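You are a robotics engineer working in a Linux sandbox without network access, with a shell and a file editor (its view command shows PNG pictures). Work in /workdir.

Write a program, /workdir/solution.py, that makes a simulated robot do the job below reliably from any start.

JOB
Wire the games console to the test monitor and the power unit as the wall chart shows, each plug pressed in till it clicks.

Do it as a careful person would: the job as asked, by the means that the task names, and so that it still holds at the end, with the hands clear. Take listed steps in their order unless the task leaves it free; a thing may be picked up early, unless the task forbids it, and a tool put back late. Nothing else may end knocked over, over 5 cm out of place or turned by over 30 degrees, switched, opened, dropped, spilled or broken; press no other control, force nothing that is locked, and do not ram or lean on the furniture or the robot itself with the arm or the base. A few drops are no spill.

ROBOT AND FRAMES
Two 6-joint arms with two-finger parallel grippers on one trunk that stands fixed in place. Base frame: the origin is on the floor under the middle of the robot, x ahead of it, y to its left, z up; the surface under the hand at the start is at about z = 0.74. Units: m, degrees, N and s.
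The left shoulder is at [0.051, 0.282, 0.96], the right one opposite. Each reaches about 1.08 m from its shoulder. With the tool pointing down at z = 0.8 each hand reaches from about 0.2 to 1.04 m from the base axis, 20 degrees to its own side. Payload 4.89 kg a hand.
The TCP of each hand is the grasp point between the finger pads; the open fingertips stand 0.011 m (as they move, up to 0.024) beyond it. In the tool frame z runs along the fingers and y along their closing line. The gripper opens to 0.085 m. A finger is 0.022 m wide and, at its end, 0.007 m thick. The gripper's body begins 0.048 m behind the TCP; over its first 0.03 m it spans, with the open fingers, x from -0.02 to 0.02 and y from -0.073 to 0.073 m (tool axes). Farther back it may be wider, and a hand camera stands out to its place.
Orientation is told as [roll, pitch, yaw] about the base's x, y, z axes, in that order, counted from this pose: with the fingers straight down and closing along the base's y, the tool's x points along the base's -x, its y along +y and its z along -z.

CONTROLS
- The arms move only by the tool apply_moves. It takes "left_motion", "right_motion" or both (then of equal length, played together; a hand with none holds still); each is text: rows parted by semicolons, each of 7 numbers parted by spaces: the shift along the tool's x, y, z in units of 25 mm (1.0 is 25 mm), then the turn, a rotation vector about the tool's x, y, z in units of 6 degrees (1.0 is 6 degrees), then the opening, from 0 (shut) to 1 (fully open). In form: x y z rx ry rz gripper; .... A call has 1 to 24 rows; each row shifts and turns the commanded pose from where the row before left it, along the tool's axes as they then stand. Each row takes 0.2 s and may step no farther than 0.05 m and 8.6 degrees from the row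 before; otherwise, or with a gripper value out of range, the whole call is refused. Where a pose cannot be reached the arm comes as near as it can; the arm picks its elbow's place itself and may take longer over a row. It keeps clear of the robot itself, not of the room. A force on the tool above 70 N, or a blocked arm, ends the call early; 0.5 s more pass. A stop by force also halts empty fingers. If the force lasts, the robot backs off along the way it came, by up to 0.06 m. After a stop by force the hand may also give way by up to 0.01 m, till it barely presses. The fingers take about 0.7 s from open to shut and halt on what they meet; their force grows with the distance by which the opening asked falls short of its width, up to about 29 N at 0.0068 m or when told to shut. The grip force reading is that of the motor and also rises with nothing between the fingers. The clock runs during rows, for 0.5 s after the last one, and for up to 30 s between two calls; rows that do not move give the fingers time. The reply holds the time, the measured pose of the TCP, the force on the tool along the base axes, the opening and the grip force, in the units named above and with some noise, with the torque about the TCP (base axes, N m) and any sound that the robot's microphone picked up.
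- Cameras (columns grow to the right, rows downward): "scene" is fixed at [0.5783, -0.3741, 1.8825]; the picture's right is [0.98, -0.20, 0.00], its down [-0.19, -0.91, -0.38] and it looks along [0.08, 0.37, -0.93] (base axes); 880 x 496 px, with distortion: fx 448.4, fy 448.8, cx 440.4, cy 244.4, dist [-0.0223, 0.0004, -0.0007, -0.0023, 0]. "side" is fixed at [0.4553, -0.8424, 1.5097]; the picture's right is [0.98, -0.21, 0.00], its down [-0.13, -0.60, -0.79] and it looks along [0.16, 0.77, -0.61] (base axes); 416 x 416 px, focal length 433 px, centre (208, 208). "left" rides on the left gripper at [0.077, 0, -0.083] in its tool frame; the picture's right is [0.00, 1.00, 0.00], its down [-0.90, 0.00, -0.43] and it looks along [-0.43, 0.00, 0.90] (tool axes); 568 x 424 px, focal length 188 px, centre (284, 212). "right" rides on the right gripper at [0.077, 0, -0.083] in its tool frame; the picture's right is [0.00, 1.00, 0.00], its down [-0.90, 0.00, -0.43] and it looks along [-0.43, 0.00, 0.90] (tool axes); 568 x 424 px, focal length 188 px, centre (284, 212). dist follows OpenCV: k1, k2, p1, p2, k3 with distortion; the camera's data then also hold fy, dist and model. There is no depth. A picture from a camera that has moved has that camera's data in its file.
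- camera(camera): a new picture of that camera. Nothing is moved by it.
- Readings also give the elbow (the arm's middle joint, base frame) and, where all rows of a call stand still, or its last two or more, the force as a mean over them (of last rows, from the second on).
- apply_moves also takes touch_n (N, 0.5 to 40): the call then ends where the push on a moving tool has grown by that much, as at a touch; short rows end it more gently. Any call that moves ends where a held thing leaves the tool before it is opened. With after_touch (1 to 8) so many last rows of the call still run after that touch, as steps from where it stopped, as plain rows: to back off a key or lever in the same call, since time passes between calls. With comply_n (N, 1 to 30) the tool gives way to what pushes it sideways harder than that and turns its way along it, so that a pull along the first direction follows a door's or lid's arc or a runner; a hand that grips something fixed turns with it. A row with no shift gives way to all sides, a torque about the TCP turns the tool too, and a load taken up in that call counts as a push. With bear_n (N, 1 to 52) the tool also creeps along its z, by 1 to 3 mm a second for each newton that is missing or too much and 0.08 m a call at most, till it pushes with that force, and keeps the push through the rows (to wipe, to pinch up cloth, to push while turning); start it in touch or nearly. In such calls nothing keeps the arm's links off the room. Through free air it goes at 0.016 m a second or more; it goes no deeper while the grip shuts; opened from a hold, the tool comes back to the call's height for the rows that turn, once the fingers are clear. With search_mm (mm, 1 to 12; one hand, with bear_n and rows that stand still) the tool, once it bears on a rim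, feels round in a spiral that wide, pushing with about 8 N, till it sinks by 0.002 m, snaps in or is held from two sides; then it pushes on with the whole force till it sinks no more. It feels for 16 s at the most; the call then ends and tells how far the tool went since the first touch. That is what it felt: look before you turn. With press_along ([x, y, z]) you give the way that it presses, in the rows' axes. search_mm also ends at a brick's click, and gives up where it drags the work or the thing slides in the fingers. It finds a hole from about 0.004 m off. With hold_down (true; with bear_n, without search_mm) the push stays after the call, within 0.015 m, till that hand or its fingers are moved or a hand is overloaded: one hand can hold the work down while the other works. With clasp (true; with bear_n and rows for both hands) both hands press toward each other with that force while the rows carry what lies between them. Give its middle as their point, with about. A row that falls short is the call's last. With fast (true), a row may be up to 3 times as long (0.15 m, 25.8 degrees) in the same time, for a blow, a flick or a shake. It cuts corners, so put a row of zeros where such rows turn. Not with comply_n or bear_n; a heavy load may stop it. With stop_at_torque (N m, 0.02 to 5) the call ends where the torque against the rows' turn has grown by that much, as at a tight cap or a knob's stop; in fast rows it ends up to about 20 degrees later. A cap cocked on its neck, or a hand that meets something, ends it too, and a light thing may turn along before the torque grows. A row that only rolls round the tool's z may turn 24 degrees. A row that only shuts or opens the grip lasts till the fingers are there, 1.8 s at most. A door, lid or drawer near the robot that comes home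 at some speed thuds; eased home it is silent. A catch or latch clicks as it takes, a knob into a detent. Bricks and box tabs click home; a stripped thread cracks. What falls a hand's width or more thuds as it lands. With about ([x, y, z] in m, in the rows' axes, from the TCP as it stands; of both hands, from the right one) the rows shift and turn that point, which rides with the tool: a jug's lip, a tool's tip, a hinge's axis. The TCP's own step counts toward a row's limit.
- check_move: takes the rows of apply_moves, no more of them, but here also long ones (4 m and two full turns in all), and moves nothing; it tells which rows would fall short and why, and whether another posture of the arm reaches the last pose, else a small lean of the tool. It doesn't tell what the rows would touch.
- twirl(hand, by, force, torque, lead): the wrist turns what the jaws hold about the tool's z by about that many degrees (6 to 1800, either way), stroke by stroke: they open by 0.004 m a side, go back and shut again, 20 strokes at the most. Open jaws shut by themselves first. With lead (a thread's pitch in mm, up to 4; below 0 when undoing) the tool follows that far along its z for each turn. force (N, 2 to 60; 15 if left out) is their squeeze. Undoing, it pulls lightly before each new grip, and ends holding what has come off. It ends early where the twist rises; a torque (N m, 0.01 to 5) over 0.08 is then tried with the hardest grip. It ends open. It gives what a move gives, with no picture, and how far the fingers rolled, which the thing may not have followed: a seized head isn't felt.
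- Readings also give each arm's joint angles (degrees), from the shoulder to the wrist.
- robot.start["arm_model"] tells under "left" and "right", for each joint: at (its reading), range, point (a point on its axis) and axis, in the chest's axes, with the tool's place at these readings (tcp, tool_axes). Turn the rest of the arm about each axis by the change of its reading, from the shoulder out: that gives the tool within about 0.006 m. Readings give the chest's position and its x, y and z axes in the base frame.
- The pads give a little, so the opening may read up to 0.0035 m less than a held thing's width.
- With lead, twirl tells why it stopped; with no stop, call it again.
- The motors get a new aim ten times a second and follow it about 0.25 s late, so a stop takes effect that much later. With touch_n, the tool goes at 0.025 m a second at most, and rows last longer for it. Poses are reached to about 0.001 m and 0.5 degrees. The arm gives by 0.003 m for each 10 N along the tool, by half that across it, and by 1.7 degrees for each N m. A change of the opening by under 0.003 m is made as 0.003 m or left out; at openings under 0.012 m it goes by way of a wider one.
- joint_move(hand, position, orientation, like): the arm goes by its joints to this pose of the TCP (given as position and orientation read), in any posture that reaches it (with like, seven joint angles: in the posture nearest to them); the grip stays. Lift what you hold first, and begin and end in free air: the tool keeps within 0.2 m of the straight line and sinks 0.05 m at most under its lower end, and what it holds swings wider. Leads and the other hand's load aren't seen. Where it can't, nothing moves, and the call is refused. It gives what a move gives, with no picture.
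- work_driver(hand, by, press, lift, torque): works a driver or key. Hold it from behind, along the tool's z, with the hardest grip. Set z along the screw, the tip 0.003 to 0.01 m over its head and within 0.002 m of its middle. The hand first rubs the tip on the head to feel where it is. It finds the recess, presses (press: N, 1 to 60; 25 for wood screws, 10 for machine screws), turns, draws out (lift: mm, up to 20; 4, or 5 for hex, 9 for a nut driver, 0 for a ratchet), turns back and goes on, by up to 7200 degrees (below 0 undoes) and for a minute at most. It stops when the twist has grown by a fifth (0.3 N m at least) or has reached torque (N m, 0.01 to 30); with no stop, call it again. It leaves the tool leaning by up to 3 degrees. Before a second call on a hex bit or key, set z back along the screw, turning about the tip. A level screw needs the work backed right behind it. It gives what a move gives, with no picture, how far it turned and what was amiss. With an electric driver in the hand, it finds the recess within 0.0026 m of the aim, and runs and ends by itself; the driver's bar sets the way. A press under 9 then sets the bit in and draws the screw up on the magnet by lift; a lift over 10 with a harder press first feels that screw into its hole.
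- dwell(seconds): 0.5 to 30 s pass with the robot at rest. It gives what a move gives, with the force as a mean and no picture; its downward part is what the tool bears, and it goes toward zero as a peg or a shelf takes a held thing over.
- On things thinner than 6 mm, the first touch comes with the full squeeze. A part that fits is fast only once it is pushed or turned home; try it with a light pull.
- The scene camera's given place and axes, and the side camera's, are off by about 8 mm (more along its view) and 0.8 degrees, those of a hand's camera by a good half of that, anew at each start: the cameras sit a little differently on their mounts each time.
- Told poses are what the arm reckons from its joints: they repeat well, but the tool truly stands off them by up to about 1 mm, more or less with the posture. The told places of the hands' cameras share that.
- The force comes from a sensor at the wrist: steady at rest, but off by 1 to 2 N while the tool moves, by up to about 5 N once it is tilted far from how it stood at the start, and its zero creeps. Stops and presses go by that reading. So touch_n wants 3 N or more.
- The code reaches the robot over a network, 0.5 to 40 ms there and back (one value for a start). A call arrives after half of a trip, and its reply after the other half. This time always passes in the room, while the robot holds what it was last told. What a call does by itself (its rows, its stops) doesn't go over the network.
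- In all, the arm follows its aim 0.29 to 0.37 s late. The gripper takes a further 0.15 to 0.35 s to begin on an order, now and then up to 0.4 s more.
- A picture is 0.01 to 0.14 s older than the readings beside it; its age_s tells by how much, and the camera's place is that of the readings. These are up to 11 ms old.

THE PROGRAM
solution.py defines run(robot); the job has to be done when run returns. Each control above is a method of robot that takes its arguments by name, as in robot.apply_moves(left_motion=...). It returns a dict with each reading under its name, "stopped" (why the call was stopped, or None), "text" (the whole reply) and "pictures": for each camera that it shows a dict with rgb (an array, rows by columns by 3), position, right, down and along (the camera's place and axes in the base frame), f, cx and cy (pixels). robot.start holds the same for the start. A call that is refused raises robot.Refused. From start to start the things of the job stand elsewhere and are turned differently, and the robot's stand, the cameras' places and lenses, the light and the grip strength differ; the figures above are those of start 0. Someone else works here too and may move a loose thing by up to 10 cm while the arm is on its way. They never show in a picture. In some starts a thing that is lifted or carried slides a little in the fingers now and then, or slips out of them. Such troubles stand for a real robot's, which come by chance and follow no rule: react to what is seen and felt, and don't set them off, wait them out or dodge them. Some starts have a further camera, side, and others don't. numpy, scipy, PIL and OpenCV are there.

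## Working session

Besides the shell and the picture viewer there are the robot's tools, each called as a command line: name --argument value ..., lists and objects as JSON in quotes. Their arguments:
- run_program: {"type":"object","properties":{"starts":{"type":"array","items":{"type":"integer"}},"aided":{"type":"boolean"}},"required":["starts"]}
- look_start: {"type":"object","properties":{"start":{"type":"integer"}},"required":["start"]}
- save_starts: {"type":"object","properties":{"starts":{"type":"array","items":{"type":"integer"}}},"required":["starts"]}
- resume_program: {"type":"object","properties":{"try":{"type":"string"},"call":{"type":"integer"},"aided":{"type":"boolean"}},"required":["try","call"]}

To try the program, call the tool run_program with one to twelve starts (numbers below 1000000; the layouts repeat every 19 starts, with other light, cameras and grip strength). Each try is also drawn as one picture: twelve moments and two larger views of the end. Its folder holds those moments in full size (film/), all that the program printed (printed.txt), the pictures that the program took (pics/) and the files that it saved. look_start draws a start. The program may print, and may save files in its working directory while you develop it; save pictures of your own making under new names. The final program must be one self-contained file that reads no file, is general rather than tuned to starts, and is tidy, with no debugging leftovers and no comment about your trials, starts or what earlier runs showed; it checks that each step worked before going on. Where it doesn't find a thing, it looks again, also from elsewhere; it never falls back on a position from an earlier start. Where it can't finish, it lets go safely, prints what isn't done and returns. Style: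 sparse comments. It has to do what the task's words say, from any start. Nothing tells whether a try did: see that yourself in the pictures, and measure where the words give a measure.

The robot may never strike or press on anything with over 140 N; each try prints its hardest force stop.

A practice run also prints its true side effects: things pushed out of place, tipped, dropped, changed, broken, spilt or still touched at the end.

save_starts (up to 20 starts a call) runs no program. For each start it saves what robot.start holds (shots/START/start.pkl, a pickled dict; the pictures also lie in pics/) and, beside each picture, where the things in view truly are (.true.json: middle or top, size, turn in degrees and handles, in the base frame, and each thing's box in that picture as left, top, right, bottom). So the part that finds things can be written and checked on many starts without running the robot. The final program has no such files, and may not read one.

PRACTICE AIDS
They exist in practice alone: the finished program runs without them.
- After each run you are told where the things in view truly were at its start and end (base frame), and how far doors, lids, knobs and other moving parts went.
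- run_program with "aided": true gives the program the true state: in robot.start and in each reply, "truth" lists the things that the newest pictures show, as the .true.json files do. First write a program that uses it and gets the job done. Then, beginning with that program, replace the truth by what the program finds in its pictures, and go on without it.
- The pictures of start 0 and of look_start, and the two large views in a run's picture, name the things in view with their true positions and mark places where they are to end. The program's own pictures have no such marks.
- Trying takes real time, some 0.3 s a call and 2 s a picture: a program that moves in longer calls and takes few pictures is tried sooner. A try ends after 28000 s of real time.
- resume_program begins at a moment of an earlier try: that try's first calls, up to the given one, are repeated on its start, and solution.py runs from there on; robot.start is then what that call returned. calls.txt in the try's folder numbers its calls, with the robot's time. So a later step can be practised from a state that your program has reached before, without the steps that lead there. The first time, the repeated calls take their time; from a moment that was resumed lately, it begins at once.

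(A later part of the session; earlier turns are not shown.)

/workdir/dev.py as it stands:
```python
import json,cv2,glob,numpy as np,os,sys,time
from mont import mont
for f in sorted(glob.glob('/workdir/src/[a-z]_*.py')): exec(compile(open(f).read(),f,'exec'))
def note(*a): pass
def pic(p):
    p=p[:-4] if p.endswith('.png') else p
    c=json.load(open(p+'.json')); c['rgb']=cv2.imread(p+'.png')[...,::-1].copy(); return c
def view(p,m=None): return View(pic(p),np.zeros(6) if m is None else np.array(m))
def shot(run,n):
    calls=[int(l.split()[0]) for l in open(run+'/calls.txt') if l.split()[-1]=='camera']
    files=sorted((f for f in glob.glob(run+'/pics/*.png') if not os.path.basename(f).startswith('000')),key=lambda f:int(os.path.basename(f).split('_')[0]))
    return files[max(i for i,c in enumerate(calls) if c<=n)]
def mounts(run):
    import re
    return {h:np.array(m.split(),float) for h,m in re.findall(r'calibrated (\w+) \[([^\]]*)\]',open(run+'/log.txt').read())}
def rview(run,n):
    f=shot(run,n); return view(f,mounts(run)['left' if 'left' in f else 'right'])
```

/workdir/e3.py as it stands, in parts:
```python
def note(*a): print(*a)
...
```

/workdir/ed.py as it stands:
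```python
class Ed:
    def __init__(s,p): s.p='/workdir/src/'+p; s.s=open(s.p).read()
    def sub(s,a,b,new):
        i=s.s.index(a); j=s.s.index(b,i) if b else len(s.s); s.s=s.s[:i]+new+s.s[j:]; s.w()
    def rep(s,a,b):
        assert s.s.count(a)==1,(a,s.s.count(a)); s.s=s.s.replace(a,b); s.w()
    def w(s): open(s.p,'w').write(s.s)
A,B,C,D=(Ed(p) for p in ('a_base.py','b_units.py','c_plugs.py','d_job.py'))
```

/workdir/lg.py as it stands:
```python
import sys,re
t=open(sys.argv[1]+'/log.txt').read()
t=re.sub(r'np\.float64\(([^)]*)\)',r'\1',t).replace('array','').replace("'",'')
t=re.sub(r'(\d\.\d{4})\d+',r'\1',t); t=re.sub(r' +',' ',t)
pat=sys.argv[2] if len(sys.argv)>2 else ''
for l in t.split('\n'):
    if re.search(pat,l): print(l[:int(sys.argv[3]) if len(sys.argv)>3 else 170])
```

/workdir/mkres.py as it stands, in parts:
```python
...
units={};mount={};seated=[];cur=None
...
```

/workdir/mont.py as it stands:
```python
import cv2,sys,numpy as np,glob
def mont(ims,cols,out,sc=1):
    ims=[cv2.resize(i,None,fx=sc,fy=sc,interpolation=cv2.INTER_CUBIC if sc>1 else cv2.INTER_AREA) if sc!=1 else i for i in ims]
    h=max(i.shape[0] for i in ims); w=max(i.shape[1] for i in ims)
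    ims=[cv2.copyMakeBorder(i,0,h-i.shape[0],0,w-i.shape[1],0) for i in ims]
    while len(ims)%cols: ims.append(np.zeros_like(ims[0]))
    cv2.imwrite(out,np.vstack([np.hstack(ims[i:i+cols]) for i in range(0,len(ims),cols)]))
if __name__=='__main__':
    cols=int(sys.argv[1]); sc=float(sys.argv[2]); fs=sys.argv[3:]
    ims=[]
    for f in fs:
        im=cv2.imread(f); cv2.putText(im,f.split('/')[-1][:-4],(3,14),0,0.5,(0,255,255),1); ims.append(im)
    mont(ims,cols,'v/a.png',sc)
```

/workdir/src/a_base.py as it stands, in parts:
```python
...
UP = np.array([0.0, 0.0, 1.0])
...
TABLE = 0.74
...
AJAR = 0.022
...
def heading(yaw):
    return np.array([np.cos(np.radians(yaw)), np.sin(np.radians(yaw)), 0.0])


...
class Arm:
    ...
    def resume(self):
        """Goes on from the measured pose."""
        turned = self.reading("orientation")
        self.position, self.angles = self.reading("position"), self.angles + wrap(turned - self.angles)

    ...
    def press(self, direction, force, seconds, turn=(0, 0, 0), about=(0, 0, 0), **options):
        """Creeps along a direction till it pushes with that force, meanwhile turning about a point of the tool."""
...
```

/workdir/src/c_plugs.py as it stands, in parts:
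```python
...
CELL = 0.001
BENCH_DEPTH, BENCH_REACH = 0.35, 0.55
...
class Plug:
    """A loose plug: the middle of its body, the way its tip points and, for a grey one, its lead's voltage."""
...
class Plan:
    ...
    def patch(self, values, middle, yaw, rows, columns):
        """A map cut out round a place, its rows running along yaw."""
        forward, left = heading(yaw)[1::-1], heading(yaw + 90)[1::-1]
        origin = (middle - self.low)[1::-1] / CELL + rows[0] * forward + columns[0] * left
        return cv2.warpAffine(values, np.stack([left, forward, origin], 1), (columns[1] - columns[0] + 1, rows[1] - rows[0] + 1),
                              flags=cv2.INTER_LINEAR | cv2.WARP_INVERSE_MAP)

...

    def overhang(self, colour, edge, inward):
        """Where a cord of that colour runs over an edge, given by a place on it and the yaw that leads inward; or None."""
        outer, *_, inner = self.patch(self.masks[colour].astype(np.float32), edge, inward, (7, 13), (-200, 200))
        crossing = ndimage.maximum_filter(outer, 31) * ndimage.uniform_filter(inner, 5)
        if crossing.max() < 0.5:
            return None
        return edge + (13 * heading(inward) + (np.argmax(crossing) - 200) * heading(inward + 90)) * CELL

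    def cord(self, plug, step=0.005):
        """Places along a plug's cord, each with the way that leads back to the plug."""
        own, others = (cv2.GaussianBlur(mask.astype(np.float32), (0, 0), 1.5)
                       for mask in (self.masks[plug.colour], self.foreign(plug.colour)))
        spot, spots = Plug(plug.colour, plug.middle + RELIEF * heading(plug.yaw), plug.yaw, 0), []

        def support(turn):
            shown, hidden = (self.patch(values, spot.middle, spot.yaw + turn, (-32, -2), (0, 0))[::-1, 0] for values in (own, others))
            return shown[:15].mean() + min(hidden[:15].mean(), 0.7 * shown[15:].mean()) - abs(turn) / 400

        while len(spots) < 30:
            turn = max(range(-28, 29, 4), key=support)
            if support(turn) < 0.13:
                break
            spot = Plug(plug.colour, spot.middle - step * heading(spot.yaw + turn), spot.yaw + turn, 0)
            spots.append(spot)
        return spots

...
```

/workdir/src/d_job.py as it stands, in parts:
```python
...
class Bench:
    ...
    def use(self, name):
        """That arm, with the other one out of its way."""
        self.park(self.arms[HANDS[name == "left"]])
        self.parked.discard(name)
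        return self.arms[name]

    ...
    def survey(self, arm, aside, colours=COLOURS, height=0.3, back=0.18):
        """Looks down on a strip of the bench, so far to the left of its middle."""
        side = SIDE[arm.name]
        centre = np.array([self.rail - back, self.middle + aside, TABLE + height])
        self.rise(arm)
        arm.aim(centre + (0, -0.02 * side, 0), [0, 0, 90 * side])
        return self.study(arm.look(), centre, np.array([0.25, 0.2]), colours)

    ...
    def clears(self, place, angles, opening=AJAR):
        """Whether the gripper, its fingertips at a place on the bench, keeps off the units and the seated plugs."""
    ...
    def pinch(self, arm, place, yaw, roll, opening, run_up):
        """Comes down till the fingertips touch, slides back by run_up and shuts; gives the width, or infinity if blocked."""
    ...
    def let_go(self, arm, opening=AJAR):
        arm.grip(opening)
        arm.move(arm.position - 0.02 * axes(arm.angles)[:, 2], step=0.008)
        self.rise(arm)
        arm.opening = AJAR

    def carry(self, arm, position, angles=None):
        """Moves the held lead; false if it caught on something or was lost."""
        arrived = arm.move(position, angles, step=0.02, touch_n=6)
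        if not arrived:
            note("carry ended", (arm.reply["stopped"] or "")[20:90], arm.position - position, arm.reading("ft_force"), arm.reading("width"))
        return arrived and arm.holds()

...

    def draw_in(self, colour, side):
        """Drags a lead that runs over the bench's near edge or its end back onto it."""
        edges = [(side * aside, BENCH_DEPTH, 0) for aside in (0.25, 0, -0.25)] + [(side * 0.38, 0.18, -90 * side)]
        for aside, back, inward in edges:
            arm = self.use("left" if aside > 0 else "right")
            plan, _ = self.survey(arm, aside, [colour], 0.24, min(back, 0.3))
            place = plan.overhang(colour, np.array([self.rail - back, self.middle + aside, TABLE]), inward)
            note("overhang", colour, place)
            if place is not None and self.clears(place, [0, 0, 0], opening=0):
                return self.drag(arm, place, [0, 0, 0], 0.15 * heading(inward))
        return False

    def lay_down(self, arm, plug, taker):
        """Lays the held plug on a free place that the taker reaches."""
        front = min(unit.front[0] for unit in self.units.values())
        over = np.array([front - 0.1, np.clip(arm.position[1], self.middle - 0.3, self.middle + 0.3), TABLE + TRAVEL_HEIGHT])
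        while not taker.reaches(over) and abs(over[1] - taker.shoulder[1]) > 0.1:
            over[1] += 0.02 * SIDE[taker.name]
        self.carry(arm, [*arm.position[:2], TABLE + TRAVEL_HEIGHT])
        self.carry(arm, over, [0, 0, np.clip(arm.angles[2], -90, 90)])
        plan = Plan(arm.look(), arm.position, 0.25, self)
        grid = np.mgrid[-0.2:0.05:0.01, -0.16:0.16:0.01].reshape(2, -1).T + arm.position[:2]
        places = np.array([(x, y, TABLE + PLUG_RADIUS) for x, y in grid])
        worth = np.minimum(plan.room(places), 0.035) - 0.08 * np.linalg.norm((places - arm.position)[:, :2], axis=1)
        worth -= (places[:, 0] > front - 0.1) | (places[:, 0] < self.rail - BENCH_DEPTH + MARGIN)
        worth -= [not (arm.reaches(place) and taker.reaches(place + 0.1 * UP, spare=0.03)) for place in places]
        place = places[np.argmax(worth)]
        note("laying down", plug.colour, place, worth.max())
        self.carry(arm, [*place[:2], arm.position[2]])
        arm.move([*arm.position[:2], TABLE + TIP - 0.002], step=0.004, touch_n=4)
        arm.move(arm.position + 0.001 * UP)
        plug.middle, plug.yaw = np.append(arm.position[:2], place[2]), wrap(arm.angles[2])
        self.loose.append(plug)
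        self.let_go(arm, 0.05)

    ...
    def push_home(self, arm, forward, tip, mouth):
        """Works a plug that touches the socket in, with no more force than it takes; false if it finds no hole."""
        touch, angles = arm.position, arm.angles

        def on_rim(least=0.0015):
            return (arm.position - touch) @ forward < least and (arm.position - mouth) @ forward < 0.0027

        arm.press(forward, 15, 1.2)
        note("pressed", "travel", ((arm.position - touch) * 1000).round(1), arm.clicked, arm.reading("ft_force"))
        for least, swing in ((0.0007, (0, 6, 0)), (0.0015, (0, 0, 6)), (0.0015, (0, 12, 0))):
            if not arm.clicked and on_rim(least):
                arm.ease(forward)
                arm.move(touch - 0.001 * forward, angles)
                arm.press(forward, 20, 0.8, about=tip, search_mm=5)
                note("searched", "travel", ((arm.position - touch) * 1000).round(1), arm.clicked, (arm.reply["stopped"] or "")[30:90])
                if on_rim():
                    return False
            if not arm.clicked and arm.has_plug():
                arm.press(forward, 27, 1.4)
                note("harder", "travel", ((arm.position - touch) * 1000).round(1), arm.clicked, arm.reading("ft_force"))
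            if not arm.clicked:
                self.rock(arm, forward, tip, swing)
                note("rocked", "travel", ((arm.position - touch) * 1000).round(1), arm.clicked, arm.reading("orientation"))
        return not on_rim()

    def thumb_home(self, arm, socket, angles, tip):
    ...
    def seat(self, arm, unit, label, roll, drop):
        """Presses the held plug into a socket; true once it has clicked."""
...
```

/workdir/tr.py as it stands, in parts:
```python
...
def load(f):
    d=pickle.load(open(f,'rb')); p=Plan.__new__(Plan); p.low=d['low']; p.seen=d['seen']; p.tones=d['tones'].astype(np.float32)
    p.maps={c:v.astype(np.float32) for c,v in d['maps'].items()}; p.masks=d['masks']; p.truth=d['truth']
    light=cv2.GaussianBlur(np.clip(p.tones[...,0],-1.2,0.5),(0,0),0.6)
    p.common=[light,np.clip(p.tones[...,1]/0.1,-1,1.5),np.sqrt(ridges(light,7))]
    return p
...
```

```bash
cd /workdir; python3 lg.py runs/027_start4 . 200 | head -70; ls runs/027_start4/pics | head -8
```

```text
[4 1188s] found []
[7 1192s] found []
[10 1197s] found []
[14 1205s] found [(w, ([ 0.482, -0.235]), -154, -2.46)]
[17 1210s] found []
[20 1215s] found []
[24 1223s] found []
[27 1227s] found []
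[30 1231s] found []
[33 1236s] found []
[36 1241s] found []
[39 1246s] found []
[43 1255s] found []
[46 1260s] found []
[49 1264s] found []
[52 1269s] found []
[56 1278s] found []
[56 1278s] overhang white None
[60 1285s] found []
[60 1285s] overhang white None
[63 1290s] found []
[63 1290s] overhang white [ 0.463 -0.2399 0.74 ]
[67 1302s] on the cord 0.0032
[75 1321s] found []
[78 1325s] found []
[81 1329s] found []
[85 1338s] found []
[88 1342s] found []
[91 1347s] found []
[95 1356s] found []
[98 1359s] found []
[101 1363s] found []
[104 1368s] found []
[107 1372s] found []
[110 1377s] found []
[114 1385s] found []
[117 1390s] found []
[120 1395s] found []
[123 1400s] found []
[127 1409s] found []
[127 1409s] overhang white None
[131 1417s] found []
[131 1417s] overhang white None
[134 1422s] found []
[134 1422s] overhang white [ 0.463 -0.2409 0.74 ]
[138 1433s] on the cord 0.0062
[146 1451s] found []
[149 1455s] found []
[152 1460s] found []
[156 1469s] found []
[159 1473s] found []
[162 1478s] found []
[166 1486s] found []
[169 1490s] found []
[172 1493s] found []
[175 1498s] found []
[178 1503s] found []
[181 1508s] found []
[185 1516s] found []
[188 1521s] found []
[191 1526s] found []
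[194 1530s] found []
[198 1540s] found []
[201 1543s] found []
[204 1548s] found []
[208 1555s] found []
[211 1559s] found []
[214 1562s] found []
[218 1570s] found []
[221 1572s] found []
1001_left.json
1001_left.png
1004_left.json
1004_left.png
1007_left.json
1007_left.png
1011_right.json
1011_right.png
```

```bash
cd /workdir && sed -n '1,3p' runs/027_start4/calls.txt; awk '$1>=768 && $1<=782' runs/027_start4/calls.txt | cut -c1-200; python3 - <<'E'
from dev import *
run='runs/027_start4'
ims=[]
for n in (63,134):
    f=shot(run,n+708); print(f); ims.append(cv2.resize(cv2.imread(f),None,fx=1.5,fy=1.5))
mont(ims,2,'v/a.png')
E
python3 lg.py runs/027_start4 "overhang|cord|==" 200 | tail -20
```

```text
1 1.9 s apply_moves
2 3.7 s apply_moves
3 4.7 s dwell
768 1285.4 s camera
769 1289.2 s apply_moves
770 1290.3 s dwell
771 1290.3 s camera
772 1295.0 s apply_moves
773 1296.0 s dwell
774 1299.5 s apply_moves
775 1301.7 s apply_moves
776 1307.1 s apply_moves
777 1310.5 s apply_moves
778 1311.8 s apply_moves
779 1313.4 s apply_moves
780 1317.1 s apply_moves
781 1320.0 s apply_moves
782 1321.1 s dwell
[56 1278s] overhang white None
[60 1285s] overhang white None
[63 1290s] overhang white [ 0.463 -0.2399 0.74 ]
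[67 1302s] on the cord 0.0032
[127 1409s] overhang white None
[131 1417s] overhang white None
[134 1422s] overhang white [ 0.463 -0.2409 0.74 ]
[138 1433s] on the cord 0.0062
[250 1610s] overhang red None
[254 1618s] overhang red None
[257 1622s] overhang red [ 0.463 -0.2409 0.74 ]
[261 1632s] on the cord 0.0030
[321 1721s] overhang red None
[325 1729s] overhang red None
[328 1733s] overhang red [ 0.463 -0.2239 0.74 ]
[332 1743s] on the cord 0.0031Traceback (most recent call last):
  File "<stdin>", line 5, in <module>
  File "/workdir/dev.py", line 12, in shot
    return files[max(i for i,c in enumerate(calls) if c<=n)]
           ~~~~~^^^^^^^^^^^^^^^^^^^^^^^^^^^^^^^^^^^^^^^^^^^^
IndexError: list index out of range
```

View /workdir/v/a.png

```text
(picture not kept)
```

```bash
cd /workdir && ls runs/027_start4/pics | grep png | sort -n | tr '\n' ' ' | cut -c1-900; echo; python3 - <<'E'
from dev import *
run='runs/027_start4'
files=sorted((f for f in glob.glob(run+'/pics/*.png') if not os.path.basename(f).startswith('000')),key=lambda f:int(os.path.basename(f).split('_')[0]))
calls=[int(l.split()[0]) for l in open(run+'/calls.txt') if l.split()[-1]=='camera' and int(l.split()[0])>708]
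print(len(files),len(calls))
files=files[-len(calls):]
ims=[]
for n in (63,134,257,328):
    f=files[calls.index(n+708)]; print(f); ims.append(cv2.resize(cv2.imread(f)[:300],None,fx=1.4,fy=1.4))
mont(ims,2,'v/a.png')
E
```

```text
768_left.png 773_left.png 776_left.png 779_left.png 783_right.png 786_right.png 789_right.png 793_left.png 796_left.png 799_left.png 802_left.png 805_left.png 808_left.png 813_right.png 816_right.png 819_right.png 822_right.png 826_left.png 830_right.png 833_right.png 846_left.png 849_left.png 852_left.png 856_right.png 859_right.png 862_right.png 866_left.png 869_left.png 872_left.png 875_left.png 878_left.png 881_left.png 885_right.png 889_right.png 892_right.png 895_right.png 899_left.png 903_right.png 906_right.png 918_left.png 921_left.png 924_left.png 929_right.png 932_right.png 935_right.png 939_left.png 942_left.png 945_left.png 948_left.png 951_left.png 954_left.png 958_right.png 961_right.png 964_right.png 967_right.png 971_left.png 975_left.png 978_left.png 982_right.png 985_right.png 988_right.png 992_left.png 995_left.png 998_left.png 1001_left.png 1004_left.png 1007_left.pn

109 108
runs/027_start4/pics/833_right.png
runs/027_start4/pics/906_right.png
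runs/027_start4/pics/1031_right.png
runs/027_start4/pics/1104_right.png
```

View /workdir/v/a.png

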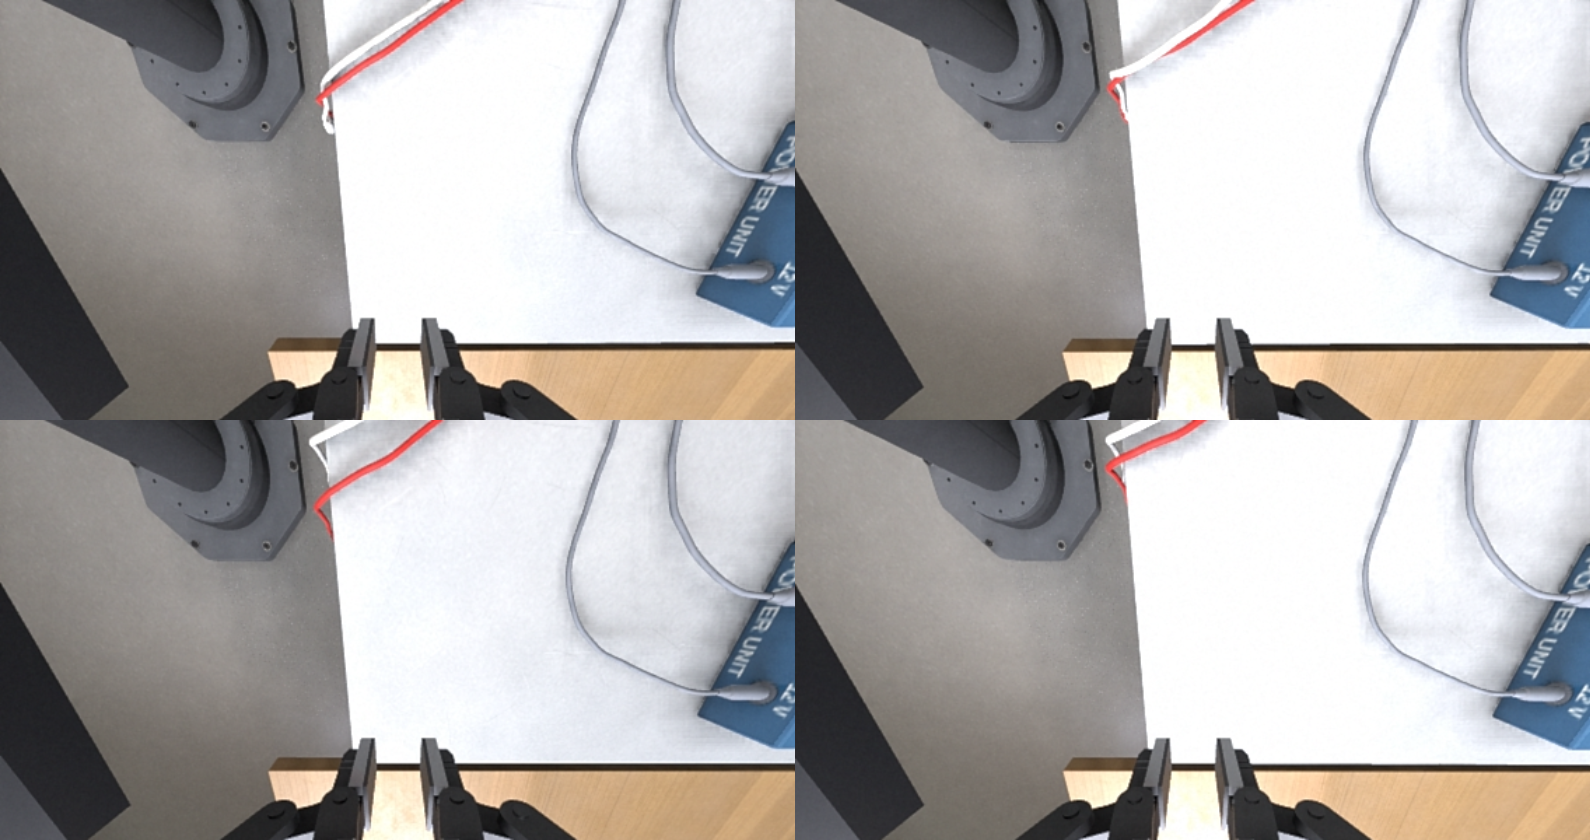

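```bash
cd /workdir && python3 - <<'E'
from ed import *
C.sub('    def overhang(self, colour, edge, inward):','    def cord(self, plug','''    def overhang(self, colour, edge, inward):
        """The spot where a cord runs over an edge, which is given by a place on it and the yaw that leads inward; or None."""
        strip = self.patch(self.masks[colour].astype(np.float32), edge, inward, (7, 27), (-200, 200))
        outer, inner = ndimage.uniform_filter1d(strip[[0, -1]], 5)
        last = np.argmax(inner * ndimage.maximum_filter(outer, 81))
        first = np.argmax(outer * (np.abs(np.arange(len(outer)) - last) <= 40))
        if outer[first] * inner[last] < 0.35:
            return None
        middle = edge + (17 * heading(inward) + ((first + last) / 2 - 200) * heading(inward + 90)) * CELL
        return Plug(colour, middle, inward + np.degrees(np.arctan2(last - first, 20)), 0)

''')
D.sub('    def draw_in(self, colour, side):','    def lay_down(','''    def draw_in(self, colour, side):
        """Lifts a lead that runs over the bench's near edge or its end back onto it."""
        edges = [(side * aside, BENCH_DEPTH, 0) for aside in (0.25, 0, -0.25)] + [(side * 0.38, 0.18, -90 * side)]
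        for aside, back, inward in edges:
            arm = self.use("left" if aside > 0 else "right")
            plan, _ = self.survey(arm, aside, [colour], 0.24, min(back, 0.3))
            spot = plan.overhang(colour, np.array([self.rail - back, self.middle + aside, TABLE]), inward)
            note("overhang", colour, spot and (spot.middle, spot.yaw))
            if spot and self.clears(spot.middle, [0, 0, spot.yaw]):
                if 0.0015 < self.pinch(arm, spot.middle, spot.yaw, 0, AJAR, 0) < 0.01:
                    over = np.array([self.rail - 0.2, np.clip(spot.middle[1], self.middle - 0.27, self.middle + 0.27), TABLE + 0.26])
                    self.carry(arm, arm.position + 0.06 * heading(inward) + 0.24 * UP)
                    self.carry(arm, over)
                    self.carry(arm, over - (0, 0.1 * np.sign(over[1] - self.middle), 0.225))
                self.let_go(arm, 0.05)
                return True
        return False

''')
E
python3 mkres.py runs/024_start4 708 "b.draw_in('white',-1); b.survey(b.use('right'),-0.2); b.draw_in('red',-1); b.survey(b.use('right'),-0.2); b.connect('console','L',1); b.connect('console','R',1)"
```

```text
(no output)
```

resume_program --try "024_start4" --call 708 --aided true

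```text
start 4: the program ran to its end; ended at 1487 s after 147 calls; force stops 0; side effects: none; picture: runs/028_start4/film.png
truly, at the start (base frame, m): yellow phono lead middle [0.775, -0.062, 0.742]; yellow phono plug middle [0.773, 0.198, 0.746], turned -180.0 degrees; yellow phono plug middle [0.776, -0.322, 0.746], turned -179.0 degrees; white phono lead middle [0.556, -0.025, 0.744]; white phono plug middle [0.553, 0.236, 0.746], turned -179.0 degrees; white phono plug middle [0.579, -0.285, 0.746], turned -177.0 degrees; red phono lead middle [0.518, 0.012, 0.743]; red phono plug middle [0.521, 0.273, 0.746], turned 180.0 degrees; red phono plug middle [0.518, -0.248, 0.746], turned 178.0 degrees; grey supply lead middle [0.581, -0.066, 0.743]; grey supply plug middle [0.648, 0.183, 0.746], turned 165.0 degrees; grey supply plug middle [0.513, -0.314, 0.746], turned 167.0 degrees; grey supply lead middle [0.594, -0.149, 0.743]; grey supply plug middle [0.643, 0.108, 0.746], turned 169.0 degrees; grey supply plug middle [0.546, -0.405, 0.746], turned 170.0 degrees; games console middle [0.904, 0.145, 0.802], turned -90.0 degrees
truly, at the end (base frame, m): yellow phono lead middle [0.68, 0.074, 0.756]; yellow phono plug middle [0.791, 0.237, 0.778], turned 25.0 degrees; yellow phono plug middle [0.791, -0.055, 0.778], turned -89.0 degrees; white phono lead middle [0.561, -0.158, 0.736]; white phono plug middle [0.431, -0.18, 0.589], turned -163.0 degrees; white phono plug middle [0.791, -0.097, 0.778], turned -89.0 degrees; red phono lead middle [0.683, 0.008, 0.764]; red phono plug middle [0.79, 0.153, 0.778], turned 106.0 degrees; red phono plug middle [0.791, -0.139, 0.778], turned -89.0 degrees; grey supply lead middle [0.698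, -0.124, 0.757]; grey supply plug middle [0.792, 0.053, 0.778], turned 91.0 degrees; grey supply plug middle [0.792, -0.313, 0.778], turned -91.0 degrees; grey supply lead middle [0.692, -0.246, 0.758]; grey supply plug middle [0.792, -0.208, 0.778], turned 89.0 degrees; grey supply plug middle [0.792, -0.386, 0.778], turned -90.0 degrees; games console middle [0.906, 0.145, 0.802], turned -90.0 degrees
['console L']
```

```bash
cd /workdir; python3 lg.py runs/028_start4 . 200 | grep -v "found \[\]"; cat > shr.py <<'E'
from dev import *
run,base=sys.argv[1],int(sys.argv[2])
files=sorted((f for f in glob.glob(run+'/pics/*.png') if not os.path.basename(f).startswith('000')),key=lambda f:int(os.path.basename(f).split('_')[0]))
calls=[int(l.split()[0]) for l in open(run+'/calls.txt') if l.split()[-1]=='camera' and int(l.split()[0])>base]
files=files[-len(calls):]
ims=[]
for n in sys.argv[3:]:
    im=cv2.imread(files[max(i for i,c in enumerate(calls) if c<=int(n)+base)])[:340].copy(); cv2.putText(im,n,(3,14),0,0.5,(0,0,255),1); ims.append(im)
mont(ims,min(3,len(ims)),'v/a.png')
E
```

```text
[5 1192s] overhang white (([ 0.467 , -0.2384, 0.74 ]), 28.8107)
[11 1211s] pinched roll 0 run 0.00 touch -0.0006 width 0.0047 table 0.7394
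[12 1216s] carry ended ght hand): the force on the tool changed by as much as was asked; the [-0.0361 0.0002 -0.141 ] [ 0.4 -0.4 0.3] 0.0047
[13 1218s] carry ended ght hand): the force on the tool changed by as much as was asked; the [-0.097 0.0007 -0.1221] [ 0.2 -0.7 0.3] 0.0047
[23 1240s] overhang red (([ 0.467 , -0.2489, 0.74 ]), 26.5650)
[29 1252s] pinched roll 0 run 0.00 touch 0.0002 width 0.0025 table 0.7396
[30 1258s] carry ended ght hand): the force on the tool changed by as much as was asked; the [-0.0339 -0.0002 -0.1348] [ 0.8 -0.7 0.5] 0.0025
[38 1284s] found [(g, ([ 0.744, -0.158]), 98, -2.02)]
[94 1379s] overhang white None
[98 1387s] overhang white None
[101 1392s] overhang white None
[105 1400s] overhang white None
[118 1416s] found [(r, ([ 0.553, -0.293]), 130, 1.73)]
[119 1420s] == console R left -0.0 by left
[122 1426s] found [(r, ([ 0.551, -0.29 ]), 128, 5.18), (g, ([ 0.647, -0.293]), 114, -2.45)]
[122 1426s] neighbours 0 0 covered False
[128 1438s] pinched roll 0 run 0.00 touch 0.0003 width 0.0115 table 0.7403
[136 1470s] socket console R [0.8006 0.1533 0.7803] [ 1.3795 -0.7138 0. ] -0.6
[136 1470s] held drop 0.0195 [-26.25 0. 19.5 ] 0.0
[141 1480s] touch [ 2.9 0.2 -0.6]
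[142 1482s] heard: : snap
[142 1482s] pressed travel [ 4.9 -0.4 0.1] True [-10. -2.3 1.2]
```

```bash
cd /workdir && python3 - <<'E'
from ed import *
D.sub('    def draw_in(self, colour, side):','    def lay_down(','''    def draw_in(self, colour, side):
        """Lifts a lead that runs over the bench's near edge or its end back onto it; false if there is none."""
        edges = [(side * aside, BENCH_DEPTH, 0) for aside in (0.3, 0.15, 0, -0.15, -0.3)] + [(side * 0.38, 0.18, -90 * side)]
        for aside, back, inward in edges:
            arm = self.use("left" if aside > 0 else "right")
            plan, _ = self.survey(arm, aside, [colour], 0.24, min(back, 0.3))
            spot = plan.overhang(colour, np.array([self.rail - back, self.middle + aside, TABLE]), inward)
            note("overhang", colour, spot and (spot.middle, spot.yaw))
            if spot and self.clears(spot.middle, [0, 0, spot.yaw]):
                break
        else:
            return False
        if 0.0015 < self.pinch(arm, spot.middle, spot.yaw, 0, AJAR, 0) < 0.01:
            across = np.clip(spot.middle[1] - self.middle, -0.27, 0.27)
            over = np.array([self.rail - 0.2, self.middle + across, TABLE + 0.26])
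            for goal in (arm.position + 0.05 * heading(inward) + 0.24 * UP, over, over - (0, 0.1 * np.sign(across), 0.225)):
                for _ in range(4):
                    if self.carry(arm, goal):
                        break
        self.let_go(arm, 0.05)
        return True

''')
E
python3 mkres.py runs/024_start4 708 "b.draw_in('white',-1); b.survey(b.use('right'),-0.2); b.draw_in('red',-1); b.survey(b.use('right'),-0.2); b.connect('console','L',1); b.connect('console','R',1)"
```

```text
(no output)
```

resume_program --try "024_start4" --call 708 --aided true

```text
start 4: the program ran to its end; ended at 1542 s after 174 calls; force stops 0; side effects: none; picture: runs/029_start4/film.png
truly, at the start (base frame, m): yellow phono lead middle [0.775, -0.062, 0.742]; yellow phono plug middle [0.773, 0.198, 0.746], turned -180.0 degrees; yellow phono plug middle [0.776, -0.322, 0.746], turned -179.0 degrees; white phono lead middle [0.556, -0.025, 0.744]; white phono plug middle [0.553, 0.236, 0.746], turned -179.0 degrees; white phono plug middle [0.579, -0.285, 0.746], turned -177.0 degrees; red phono lead middle [0.518, 0.012, 0.743]; red phono plug middle [0.521, 0.273, 0.746], turned 180.0 degrees; red phono plug middle [0.518, -0.248, 0.746], turned 178.0 degrees; grey supply lead middle [0.581, -0.066, 0.743]; grey supply plug middle [0.648, 0.183, 0.746], turned 165.0 degrees; grey supply plug middle [0.513, -0.314, 0.746], turned 167.0 degrees; grey supply lead middle [0.594, -0.149, 0.743]; grey supply plug middle [0.643, 0.108, 0.746], turned 169.0 degrees; grey supply plug middle [0.546, -0.405, 0.746], turned 170.0 degrees; games console middle [0.904, 0.145, 0.802], turned -90.0 degrees
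truly, at the end (base frame, m): yellow phono lead middle [0.68, 0.075, 0.756]; yellow phono plug middle [0.791, 0.239, 0.778], turned 32.0 degrees; yellow phono plug middle [0.788, -0.058, 0.778], turned -89.0 degrees; white phono lead middle [0.7, 0.016, 0.766]; white phono plug middle [0.783, 0.173, 0.746], turned -73.0 degrees; white phono plug middle [0.789, -0.1, 0.778], turned -88.0 degrees; red phono lead middle [0.695, 0.02, 0.767]; red phono plug middle [0.791, 0.156, 0.778], turned -92.0 degrees; red phono plug middle [0.789, -0.142, 0.778], turned -90.0 degrees; grey supply lead middle [0.698, -0.123, 0.757]; grey supply plug middle [0.792, 0.055, 0.778], turned 91.0 degrees; grey supply plug middle [0.792, -0.313, 0.778], turned -91.0 degrees; grey supply lead middle [0.701, -0.239, 0.761]; grey supply plug middle [0.791, -0.211, 0.778], turned 89.0 degrees; grey supply plug middle [0.792, -0.385, 0.778], turned -91.0 degrees; games console middle [0.906, 0.148, 0.802], turned -90.0 degrees
['console L']
```

```bash
cd /workdir; python3 lg.py runs/029_start4 . 200 | grep -v "found \[\]"
```

```text
[5 1192s] overhang white None
[8 1196s] found [(w, ([ 0.472, -0.241]), -150, -1.28)]
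[8 1196s] overhang white (([ 0.467 , -0.2399, 0.74 ]), 26.5650)
[14 1214s] pinched roll 0 run 0.00 touch -0.0003 width 0.0047 table 0.7397
[15 1219s] carry ended ght hand): the force on the tool changed by as much as was asked; the [-0.0302 -0.0002 -0.1414] [ 0.2 -0.9 0.5] 0.0047
[16 1224s] carry ended ght hand): the force on the tool changed by as much as was asked; the [-0.0118 0.001 -0.0629] [ 4.1 0.9 -1.9] 0.0047
[17 1225s] carry ended ght hand): the force on the tool changed by as much as was asked; the [-0.0097 0.0008 -0.054 ] [ 4.7 1.7 -2.6] 0.0047
[18 1226s] carry ended ght hand): the force on the tool changed by as much as was asked; the [-0.0081 0.0005 -0.0485] [ 5.6 1.8 -3.6] 0.0053
[26 1250s] found [(w, ([ 0.561, -0.255]), -84, 7.12), (r, ([ 0.55 , -0.269]), -72, 4.72)]
[29 1257s] overhang red None
[32 1260s] found [(r, ([ 0.551, -0.268]), -70, 3.94)]
[32 1260s] overhang red None
[35 1264s] overhang red None
[39 1273s] overhang red None
[42 1277s] overhang red None
[46 1285s] overhang red None
[49 1287s] found [(w, ([ 0.561, -0.255]), -84, 7.71), (r, ([ 0.55, -0.27]), -74, 5.01)]
[50 1295s] == console L left -0.0 by left
[53 1301s] found [(w, ([ 0.562, -0.255]), -84, 4.19), (r, ([ 0.551, -0.27 ]), -74, 4.66)]
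[53 1301s] neighbours 104 0 covered False
[59 1314s] blocked at 0.0118 0
[62 1318s] == console L left -0.0 by left
[65 1320s] found [(w, ([ 0.562, -0.255]), -84, 3.17), (r, ([ 0.55 , -0.268]), -72, 5.67)]
[65 1320s] neighbours 107 0 covered False
[75 1339s] pinched roll 0 run 0.06 touch 0.0001 width 0.0115 table 0.7401
[83 1369s] socket console L [0.8005 0.1953 0.7803] [ 0.8964 -0.7247 0. ] -0.6
[83 1369s] held drop 0.0195 [-23.6964 0. 20.4068] 4.0
[88 1379s] touch [-0.5 0.2 -1.7]
[89 1381s] pressed travel [ 0.4 -0.4 -0.1] False [-14.1 -1.6 -0.8]
[93 1401s] searched travel [ 2.4 0.8 -4.5] False 
[94 1403s] harder travel [ 3.4 1. -4.7] False [-26.9 -10.8 4.1]
[100 1412s] rocked travel [ 5.3 1.1 -8.5] False [ 3.1 -3.7 -1.3]
[101 1414s] harder travel [ 5.6 1.1 -8.5] False [-25. -11.1 -2.7]
[107 1424s] rocked travel [ 6.4 0.8 -9.2] False [ 2.6 -3.3 -0.9]
[108 1426s] harder travel [ 6.5 1. -9.3] False [-28. -10.8 -4.8]
[114 1436s] rocked travel [ 8.6 1.4 -10.1] False [ 2.9 -3.6 -1.2]
[131 1463s] == console R left -0.0 by left
[143 1482s] found [(r, ([0.573, 0.034]), -132, 3.2)]
[143 1482s] == console R left -0.0 by left
[147 1491s] found [(r, ([0.573, 0.033]), -132, 5.57)]
[147 1491s] neighbours 0 0 covered False
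[153 1504s] pinched roll 0 run 0.00 touch -0.0001 width 0.0115 table 0.7400
[161 1522s] socket console R [0.7998 0.1577 0.7803] [-0.2551 4.4292 0. ] -0.6
[161 1522s] held drop 0.0195 [-26.25 0. 19.5 ] 0.0
[166 1532s] touch [ 1.6 0.2 -0.5]
[167 1534s] pressed travel [ 0.9 -0.6 0.2] False [-15. -0.7 2.9]
[168 1536s] heard: : snap
[168 1536s] harder travel [ 8.5 -2.1 -0.1] True [-23.1 -1.8 3.8]
```

```bash
cd /workdir && python3 shr.py runs/029_start4 708 53 65 80 83 134 143; python3 - <<'E'
import json,glob
for n in (53,65,80,83,134,137,140,143):
    try: t=json.load(open('runs/029_start4/truth_%03d.json'%n))
    except Exception as e: continue
    print(n,[(x['name'][:5],x['centre'],x['yaw'],x['tilt']) for x in t if 'plug' in x['name'] and x['name'][0] in 'wr' and abs(x['centre'][2]-0.778)>0.002])
E
awk '$1>=783 && $1<=840' runs/029_start4/calls.txt | tr '\n' ';'
```

```text
53 [('white', [0.563, -0.259, 0.747], -173.0, 93), ('red p', [0.552, -0.273, 0.748], -164.0, 98)]
65 [('white', [0.563, -0.259, 0.747], -172.0, 93), ('red p', [0.551, -0.272, 0.748], -162.0, 98)]
80 [('white', [0.675, 0.197, 0.82], -85.0, 96), ('red p', [0.545, -0.03, 0.746], 161.0, 90)]
83 [('white', [0.757, 0.121, 0.819], -85.0, 96), ('red p', [0.545, -0.03, 0.747], 152.0, 92)]
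134 [('white', [0.782, 0.175, 0.746], -70.0, 90), ('red p', [0.57, 0.029, 0.746], 139.0, 90)]
137 [('white', [0.782, 0.175, 0.746], -70.0, 90), ('red p', [0.57, 0.029, 0.746], 139.0, 90)]
140 [('white', [0.782, 0.175, 0.746], -70.0, 90), ('red p', [0.57, 0.029, 0.746], 139.0, 90)]
143 [('white', [0.782, 0.175, 0.746], -70.0, 90), ('red p', [0.57, 0.029, 0.746], 139.0, 90)]
783 1338.9 s apply_moves;784 1340.3 s apply_moves;785 1343.6 s apply_moves;786 1362.0 s apply_moves;787 1363.0 s dwell;788 1363.0 s camera;789 1368.2 s apply_moves;790 1369.2 s dwell;791 1369.2 s camera;792 1373.0 s apply_moves;793 1374.8 s apply_moves;794 1375.8 s dwell;795 1376.7 s apply_moves;796 1378.8 s apply_moves;797 1380.6 s apply_moves;798 1381.5 s apply_moves;799 1382.5 s dwell;800 1383.3 s apply_moves;801 1400.6 s apply_moves;802 1402.6 s apply_moves;803 1404.2 s apply_moves;804 1405.9 s apply_moves;805 1407.5 s apply_moves;806 1409.1 s apply_moves;807 1410.8 s apply_moves;808 1412.4 s apply_moves;809 1414.4 s apply_moves;810 1416.1 s apply_moves;811 1417.8 s apply_moves;812 1419.5 s apply_moves;813 1421.1 s apply_moves;814 1422.7 s apply_moves;815 1424.3 s apply_moves;816 1426.4 s apply_moves;817 1428.0 s apply_moves;818 1429.7 s apply_moves;819 1431.3 s apply_moves;820 1432.9 s apply_moves;821 1434.6 s apply_moves;822 1436.2 s apply_moves;823 1437.0 s apply_moves;824 1438.1 s dwell;825 1440.1 s apply_moves;826 1442.6 s apply_moves;827 1444.0 s apply_moves;828 1445.0 s dwell;829 1446.3 s apply_moves;830 1447.1 s apply_moves;831 1448.3 s apply_moves;832 1452.4 s apply_moves;833 1453.6 s apply_moves;834 1454.7 s dwell;835 1455.5 s apply_moves;836 1459.3 s apply_moves;837 1460.8 s apply_moves;838 1462.0 s apply_moves;839 1463.0 s apply_moves;840 1466.5 s apply_moves;
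```

View /workdir/v/a.png

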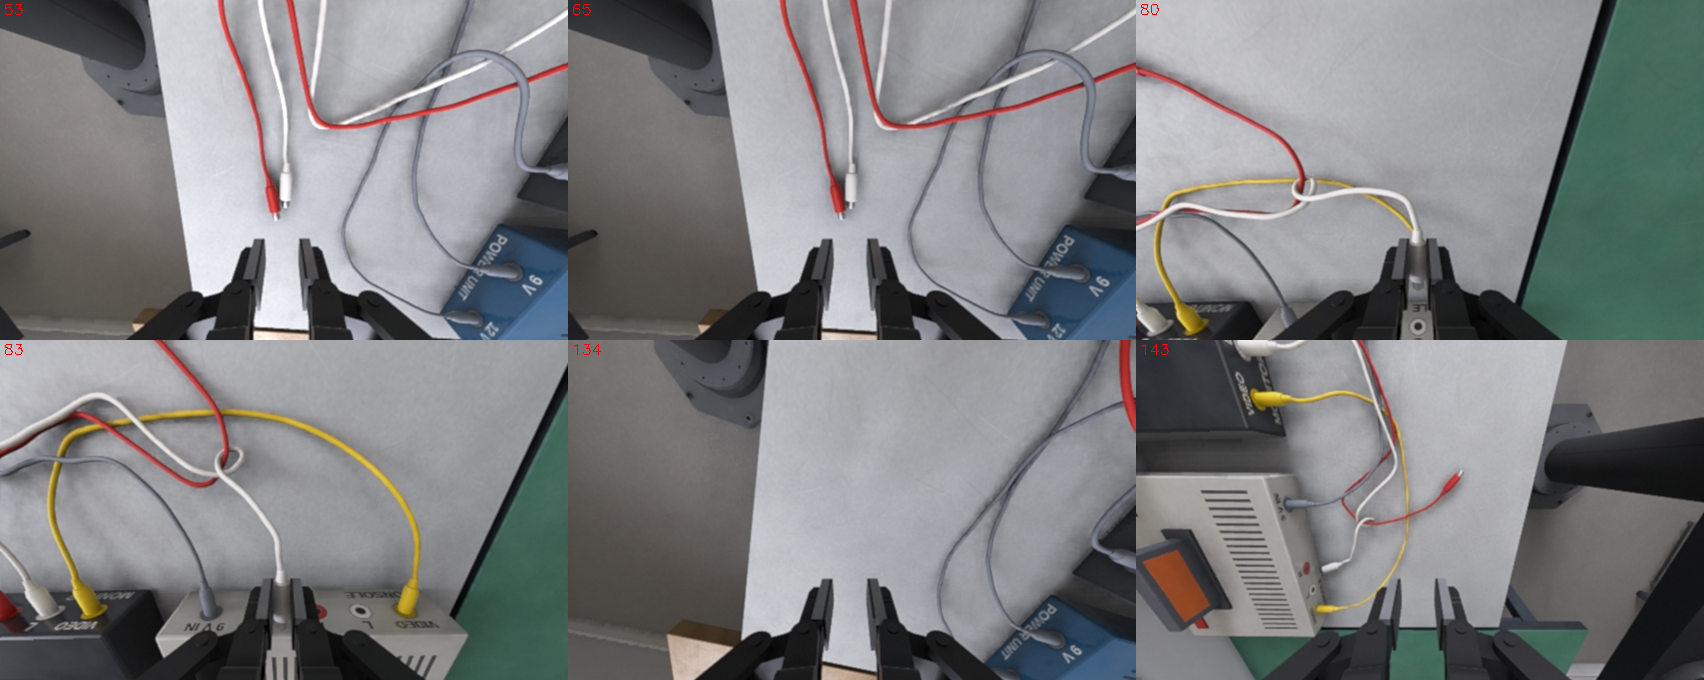

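```bash
cd /workdir && for r in runs/026_* runs/024_*; do python3 lg.py $r "held|touch \[|pressed|searched|harder|rocked|thumbed|withdrawn" 110 | awk -v r=$r '/held/{if(s)print r"\n"buf; buf="";s=0} {buf=buf"  "$0"\n"} /searched/{s=1} END{if(s)print r"\n"buf}'; done | grep -v '^$' | cut -c1-100 | head -150
```

```text
runs/026_start14
  [391 716s] searched travel [ 8.1 -2.2 -1. ] True it sank and bears again, or is held from two side
runs/026_start14
  [422 779s] searched travel [ 4.4 -1.6 -0.5] False it sank and bears again, or is held from two sid
  [423 781s] harder travel [ 8.9 -2. -0.5] True [-23.8 1.7 5.9]
runs/026_start14
  [445 817s] held drop 0.0195 [-25.5 0. 19.5] 0.0
  [450 827s] touch [ 0.1 -0.1 -0.3]
  [451 828s] pressed travel [ 0.3 -0.1 0.2] False [-16.3 0.7 3.7]
  [455 849s] searched travel [ 2.1 -2.6 -1.9] False 
  [456 851s] harder travel [ 4.2 -2.4 -2.1] False [-21.9 -6.4 -4.9]
  [458 854s] rocked travel [10.1 -2.5 0. ] True [-0.3 7.1 -0.2]
runs/026_start16
  [144 250s] searched travel [ 4.2 -1.4 -1. ] False it sank and bears again, or is held from two sid
  [145 252s] harder travel [ 9.1 -1.4 -1.4] True [-25.1 -1. 5.5]
runs/026_start16
  [168 298s] held drop 0.0195 [-27.75 0. 19.5 ] 0.0
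  [173 308s] touch [ 1. 0.1 -0.5]
  [174 310s] pressed travel [0.5 0.1 0.4] False [-15.2 -1.6 3.5]
  [179 330s] searched travel [ 1.5 1. -0.3] False 
  [180 332s] harder travel [ 7.6 1. -0.1] True [-25.3 -2.3 0.7]
runs/026_start19
  [622 1149s] searched travel [3.4 0.5 2.5] False it sank and bears again, or is held from two sides
  [623 1151s] harder travel [3.9 0.4 2.5] False [-24.8 1.9 7.9]
  [626 1156s] rocked travel [ 9.1 -0.1 0.4] True [0.1 5.7 0.3]
runs/026_start19
  [664 1229s] searched travel [6.4 0.2 0.2] True it sank and bears again, or is held from two sides;
runs/026_start20
  [111 204s] held drop 0.0223 [-27.4698 0. 22.9804] 3.0000
  [116 214s] touch [ 1.5 0.3 -0.6]
  [117 216s] pressed travel [ 0.6 -0.1 0.3] False [-13.8 -0.4 2.6]
  [121 236s] searched travel [ 2.4 -0.2 1.2] False 
  [122 238s] harder travel [ 5.9 -0.5 1.5] False [-25.8 2.8 0.2]
  [125 243s] rocked travel [11.2 -1. 1.3] True [ 0.5 -1.2 0.2]
runs/026_start23
  [135 238s] searched travel [ 8.5 -2.1 -0.7] True it sank and bears again, or is held from two side
runs/026_start23
  [210 390s] searched travel [ 6.4 -2.1 0.6] False it sank and bears again, or is held from two side
  [211 392s] harder travel [ 9.2 -2. 0.7] True [-25.1 -2.6 5.5]
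runs/026_start25
  [265 475s] searched travel [8.1 0.4 1.4] True it sank and bears again, or is held from two sides; 
runs/024_start11
  [148 254s] searched travel [ 8.3 1.8 -0.4] True it sank and bears again, or is held from two sides
runs/024_start13
  [145 244s] searched travel [ 7.2 -0.7 1.3] True it sank and bears again, or is held from two sides
runs/024_start13
  [440 759s] held drop 0.0195 [-24.2466 0. 19.7269] 1.0
  [445 769s] touch [-0.2 -0.5 -0.5]
  [446 771s] pressed travel [ 0.7 -0.2 0.4] False [-16.2 -1.2 3.3]
  [450 791s] searched travel [ 2.5 -1.2 0.3] False 
  [451 793s] harder travel [ 7.6 -1.5 1. ] True [-25.3 10.6 -1.6]
runs/024_start15
  [438 773s] searched travel [ 9. -7.4 0.3] True it sank and bears again, or is held from two sides;
runs/024_start15
  [529 926s] searched travel [ 8.3 0.6 -1. ] True it sank and bears again, or is held from two sides
runs/024_start17
  [218 380s] searched travel [ 4.2 -0.8 -3. ] False it sank and bears again, or is held from two sid
  [219 382s] harder travel [ 5.5 -0.5 -2.7] False [-25.3 -1.9 7. ]
  [220 384s] rocked travel [ 8.9 -0.6 -1.7] True [-0.2 2.9 0.1]
runs/024_start17
  [420 753s] searched travel [ 4.7 -0.3 -1.1] False it sank and bears again, or is held from two sid
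  [421 755s] harder travel [ 8.9 -0.5 -1.2] True [-26.8 3.5 6.1]
runs/024_start17
  [476 845s] held drop 0.0195 [-22.336 0. 21.0843] 7.0
  [481 854s] touch [-4.2 -0.6 -0.7]
  [482 856s] pressed travel [ 0.5 0. -0.5] False [-14.8 0. 1.9]
  [486 877s] searched travel [ 2.9 1.8 -2.7] False 
  [487 879s] harder travel [ 3.3 1.9 -2.4] False [-29.2 2.4 1.5]
  [493 889s] rocked travel [8.7 1.9 0. ] True [-0.2 -6.8 0.3]
runs/024_start2
  [483 845s] searched travel [4.4 1. 2. ] False it sank and bears again, or is held from two sides; 
  [484 847s] harder travel [10.1 1. 0.4] True [-23.2 2.1 3.3]
runs/024_start3
  [156 270s] searched travel [ 4.6 -0.8 1.6] False it sank and bears again, or is held from two side
  [157 272s] harder travel [ 9.7 -0.5 0.6] True [-22.8 -3. 4.2]
runs/024_start4
  [264 434s] searched travel [ 4.8 -2. -1.2] False it sank and bears again, or is held from two side
  [265 436s] harder travel [ 6.7 -1.8 -1.3] False [-26.7 -4.2 5.4]
  [266 438s] rocked travel [10.3 -1.8 -0.8] True [0. 3. 0.8]
runs/024_start4
  [372 625s] searched travel [ 4.4 -2.5 0.7] False it sank and bears again, or is held from two side
  [373 627s] harder travel [10.2 -2.3 -0.5] True [-25.3 -2.9 4.2]
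runs/024_start6
  [218 384s] searched travel [ 3.9 -2. -1.8] False it sank and bears again, or is held from two side
  [219 386s] harder travel [ 4.6 -1.7 -1.1] False [-26.2 -6.6 6.8]
  [220 388s] rocked travel [ 8.7 -1.6 -0.2] True [0.2 5.2 0.3]
runs/024_start7
  [372 674s] searched travel [ 5.8 1.2 -5.2] False it sank and bears again, or is held from two side
  [373 676s] harder travel [ 6.4 1.1 -5.1] False [-28.1 3.2 6.3]
  [379 686s] rocked travel [12. 1.1 -3.4] True [ 0. -2.8 0. ]
runs/024_start7
  [445 812s] searched travel [10. 2.8 0.5] True it sank and bears again, or is held from two sides; 
runs/024_start7
  [711 1265s] held drop 0.0221 [-26.7366 0. 22.5537] 2.0
  [716 1277s] touch [4.4 0. 0.3]
  [717 1278s] pressed travel [0.3 0.1 0.2] False [-17.1 0.6 3.1]
  [718 1281s] harder travel [0.4 0.3 0. ] False [-26.4 1. 4. ]
  [724 1291s] rocked travel [ 1.4 0.4 -2. ] False [ 0. -0.8 -0.5]
  [728 1311s] searched travel [ 2.7 1.4 -6. ] False 
  [729 1313s] harder travel [ 3.2 1.4 -7.1] False [-27.1 2.7 -4.8]
  [735 1324s] rocked travel [ 3.3 1.2 -7.5] False [ 0.9 -0.5 -0.7]
  [736 1326s] harder travel [ 3.6 1.1 -7.8] False [-24.6 1.6 -6.2]
  [742 1336s] rocked travel [ 6. 1.4 -8.2] False [ 1.1 -0.8 -0.8]
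  [751 1350s] withdrawn
runs/024_start9
  [190 324s] searched travel [ 3.8 -0.3 -2.6] False it sank and bears again, or is held from two sid
  [191 326s] harder travel [ 4.7 -0.1 -2.2] False [-26.7 -5.2 5.1]
  [193 330s] rocked travel [10.3 0.1 -0.3] True [ 0.1 3.1 -0.1]
```

```bash
cd /workdir && python3 - <<'E'
from ed import *
D.rep('''                if on_rim():
                    return False
''','''                if on_rim():
                    return False
                low = (mouth - arm.position)[2]
                if abs(low) > 0.003 and not arm.clicked:
                    # The hole was found that much off in height, so the plug sits tilted in the fingers.
                    tip = tip - (0, 0, low)
                    arm.press(forward, 10, 1.4, (0, np.degrees(low / 0.032), 0), tip)
                    arm.resume()
                    note("levelled", low, ((arm.position - touch) * 1000).round(1), arm.clicked, arm.angles)
''')
E
python3 - <<'E'
import re
# the resumed run's log counts from its own start: build the bench state from the parent run
import subprocess
subprocess.run(['python3','mkres.py','runs/024_start4','708',"arm=b.arms['left']; arm.opening=0; arm.table=0.7401; print(b.seat(arm,b.units['console'],'L',0,0.0195))"])
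E
```

```text
(no output)
```

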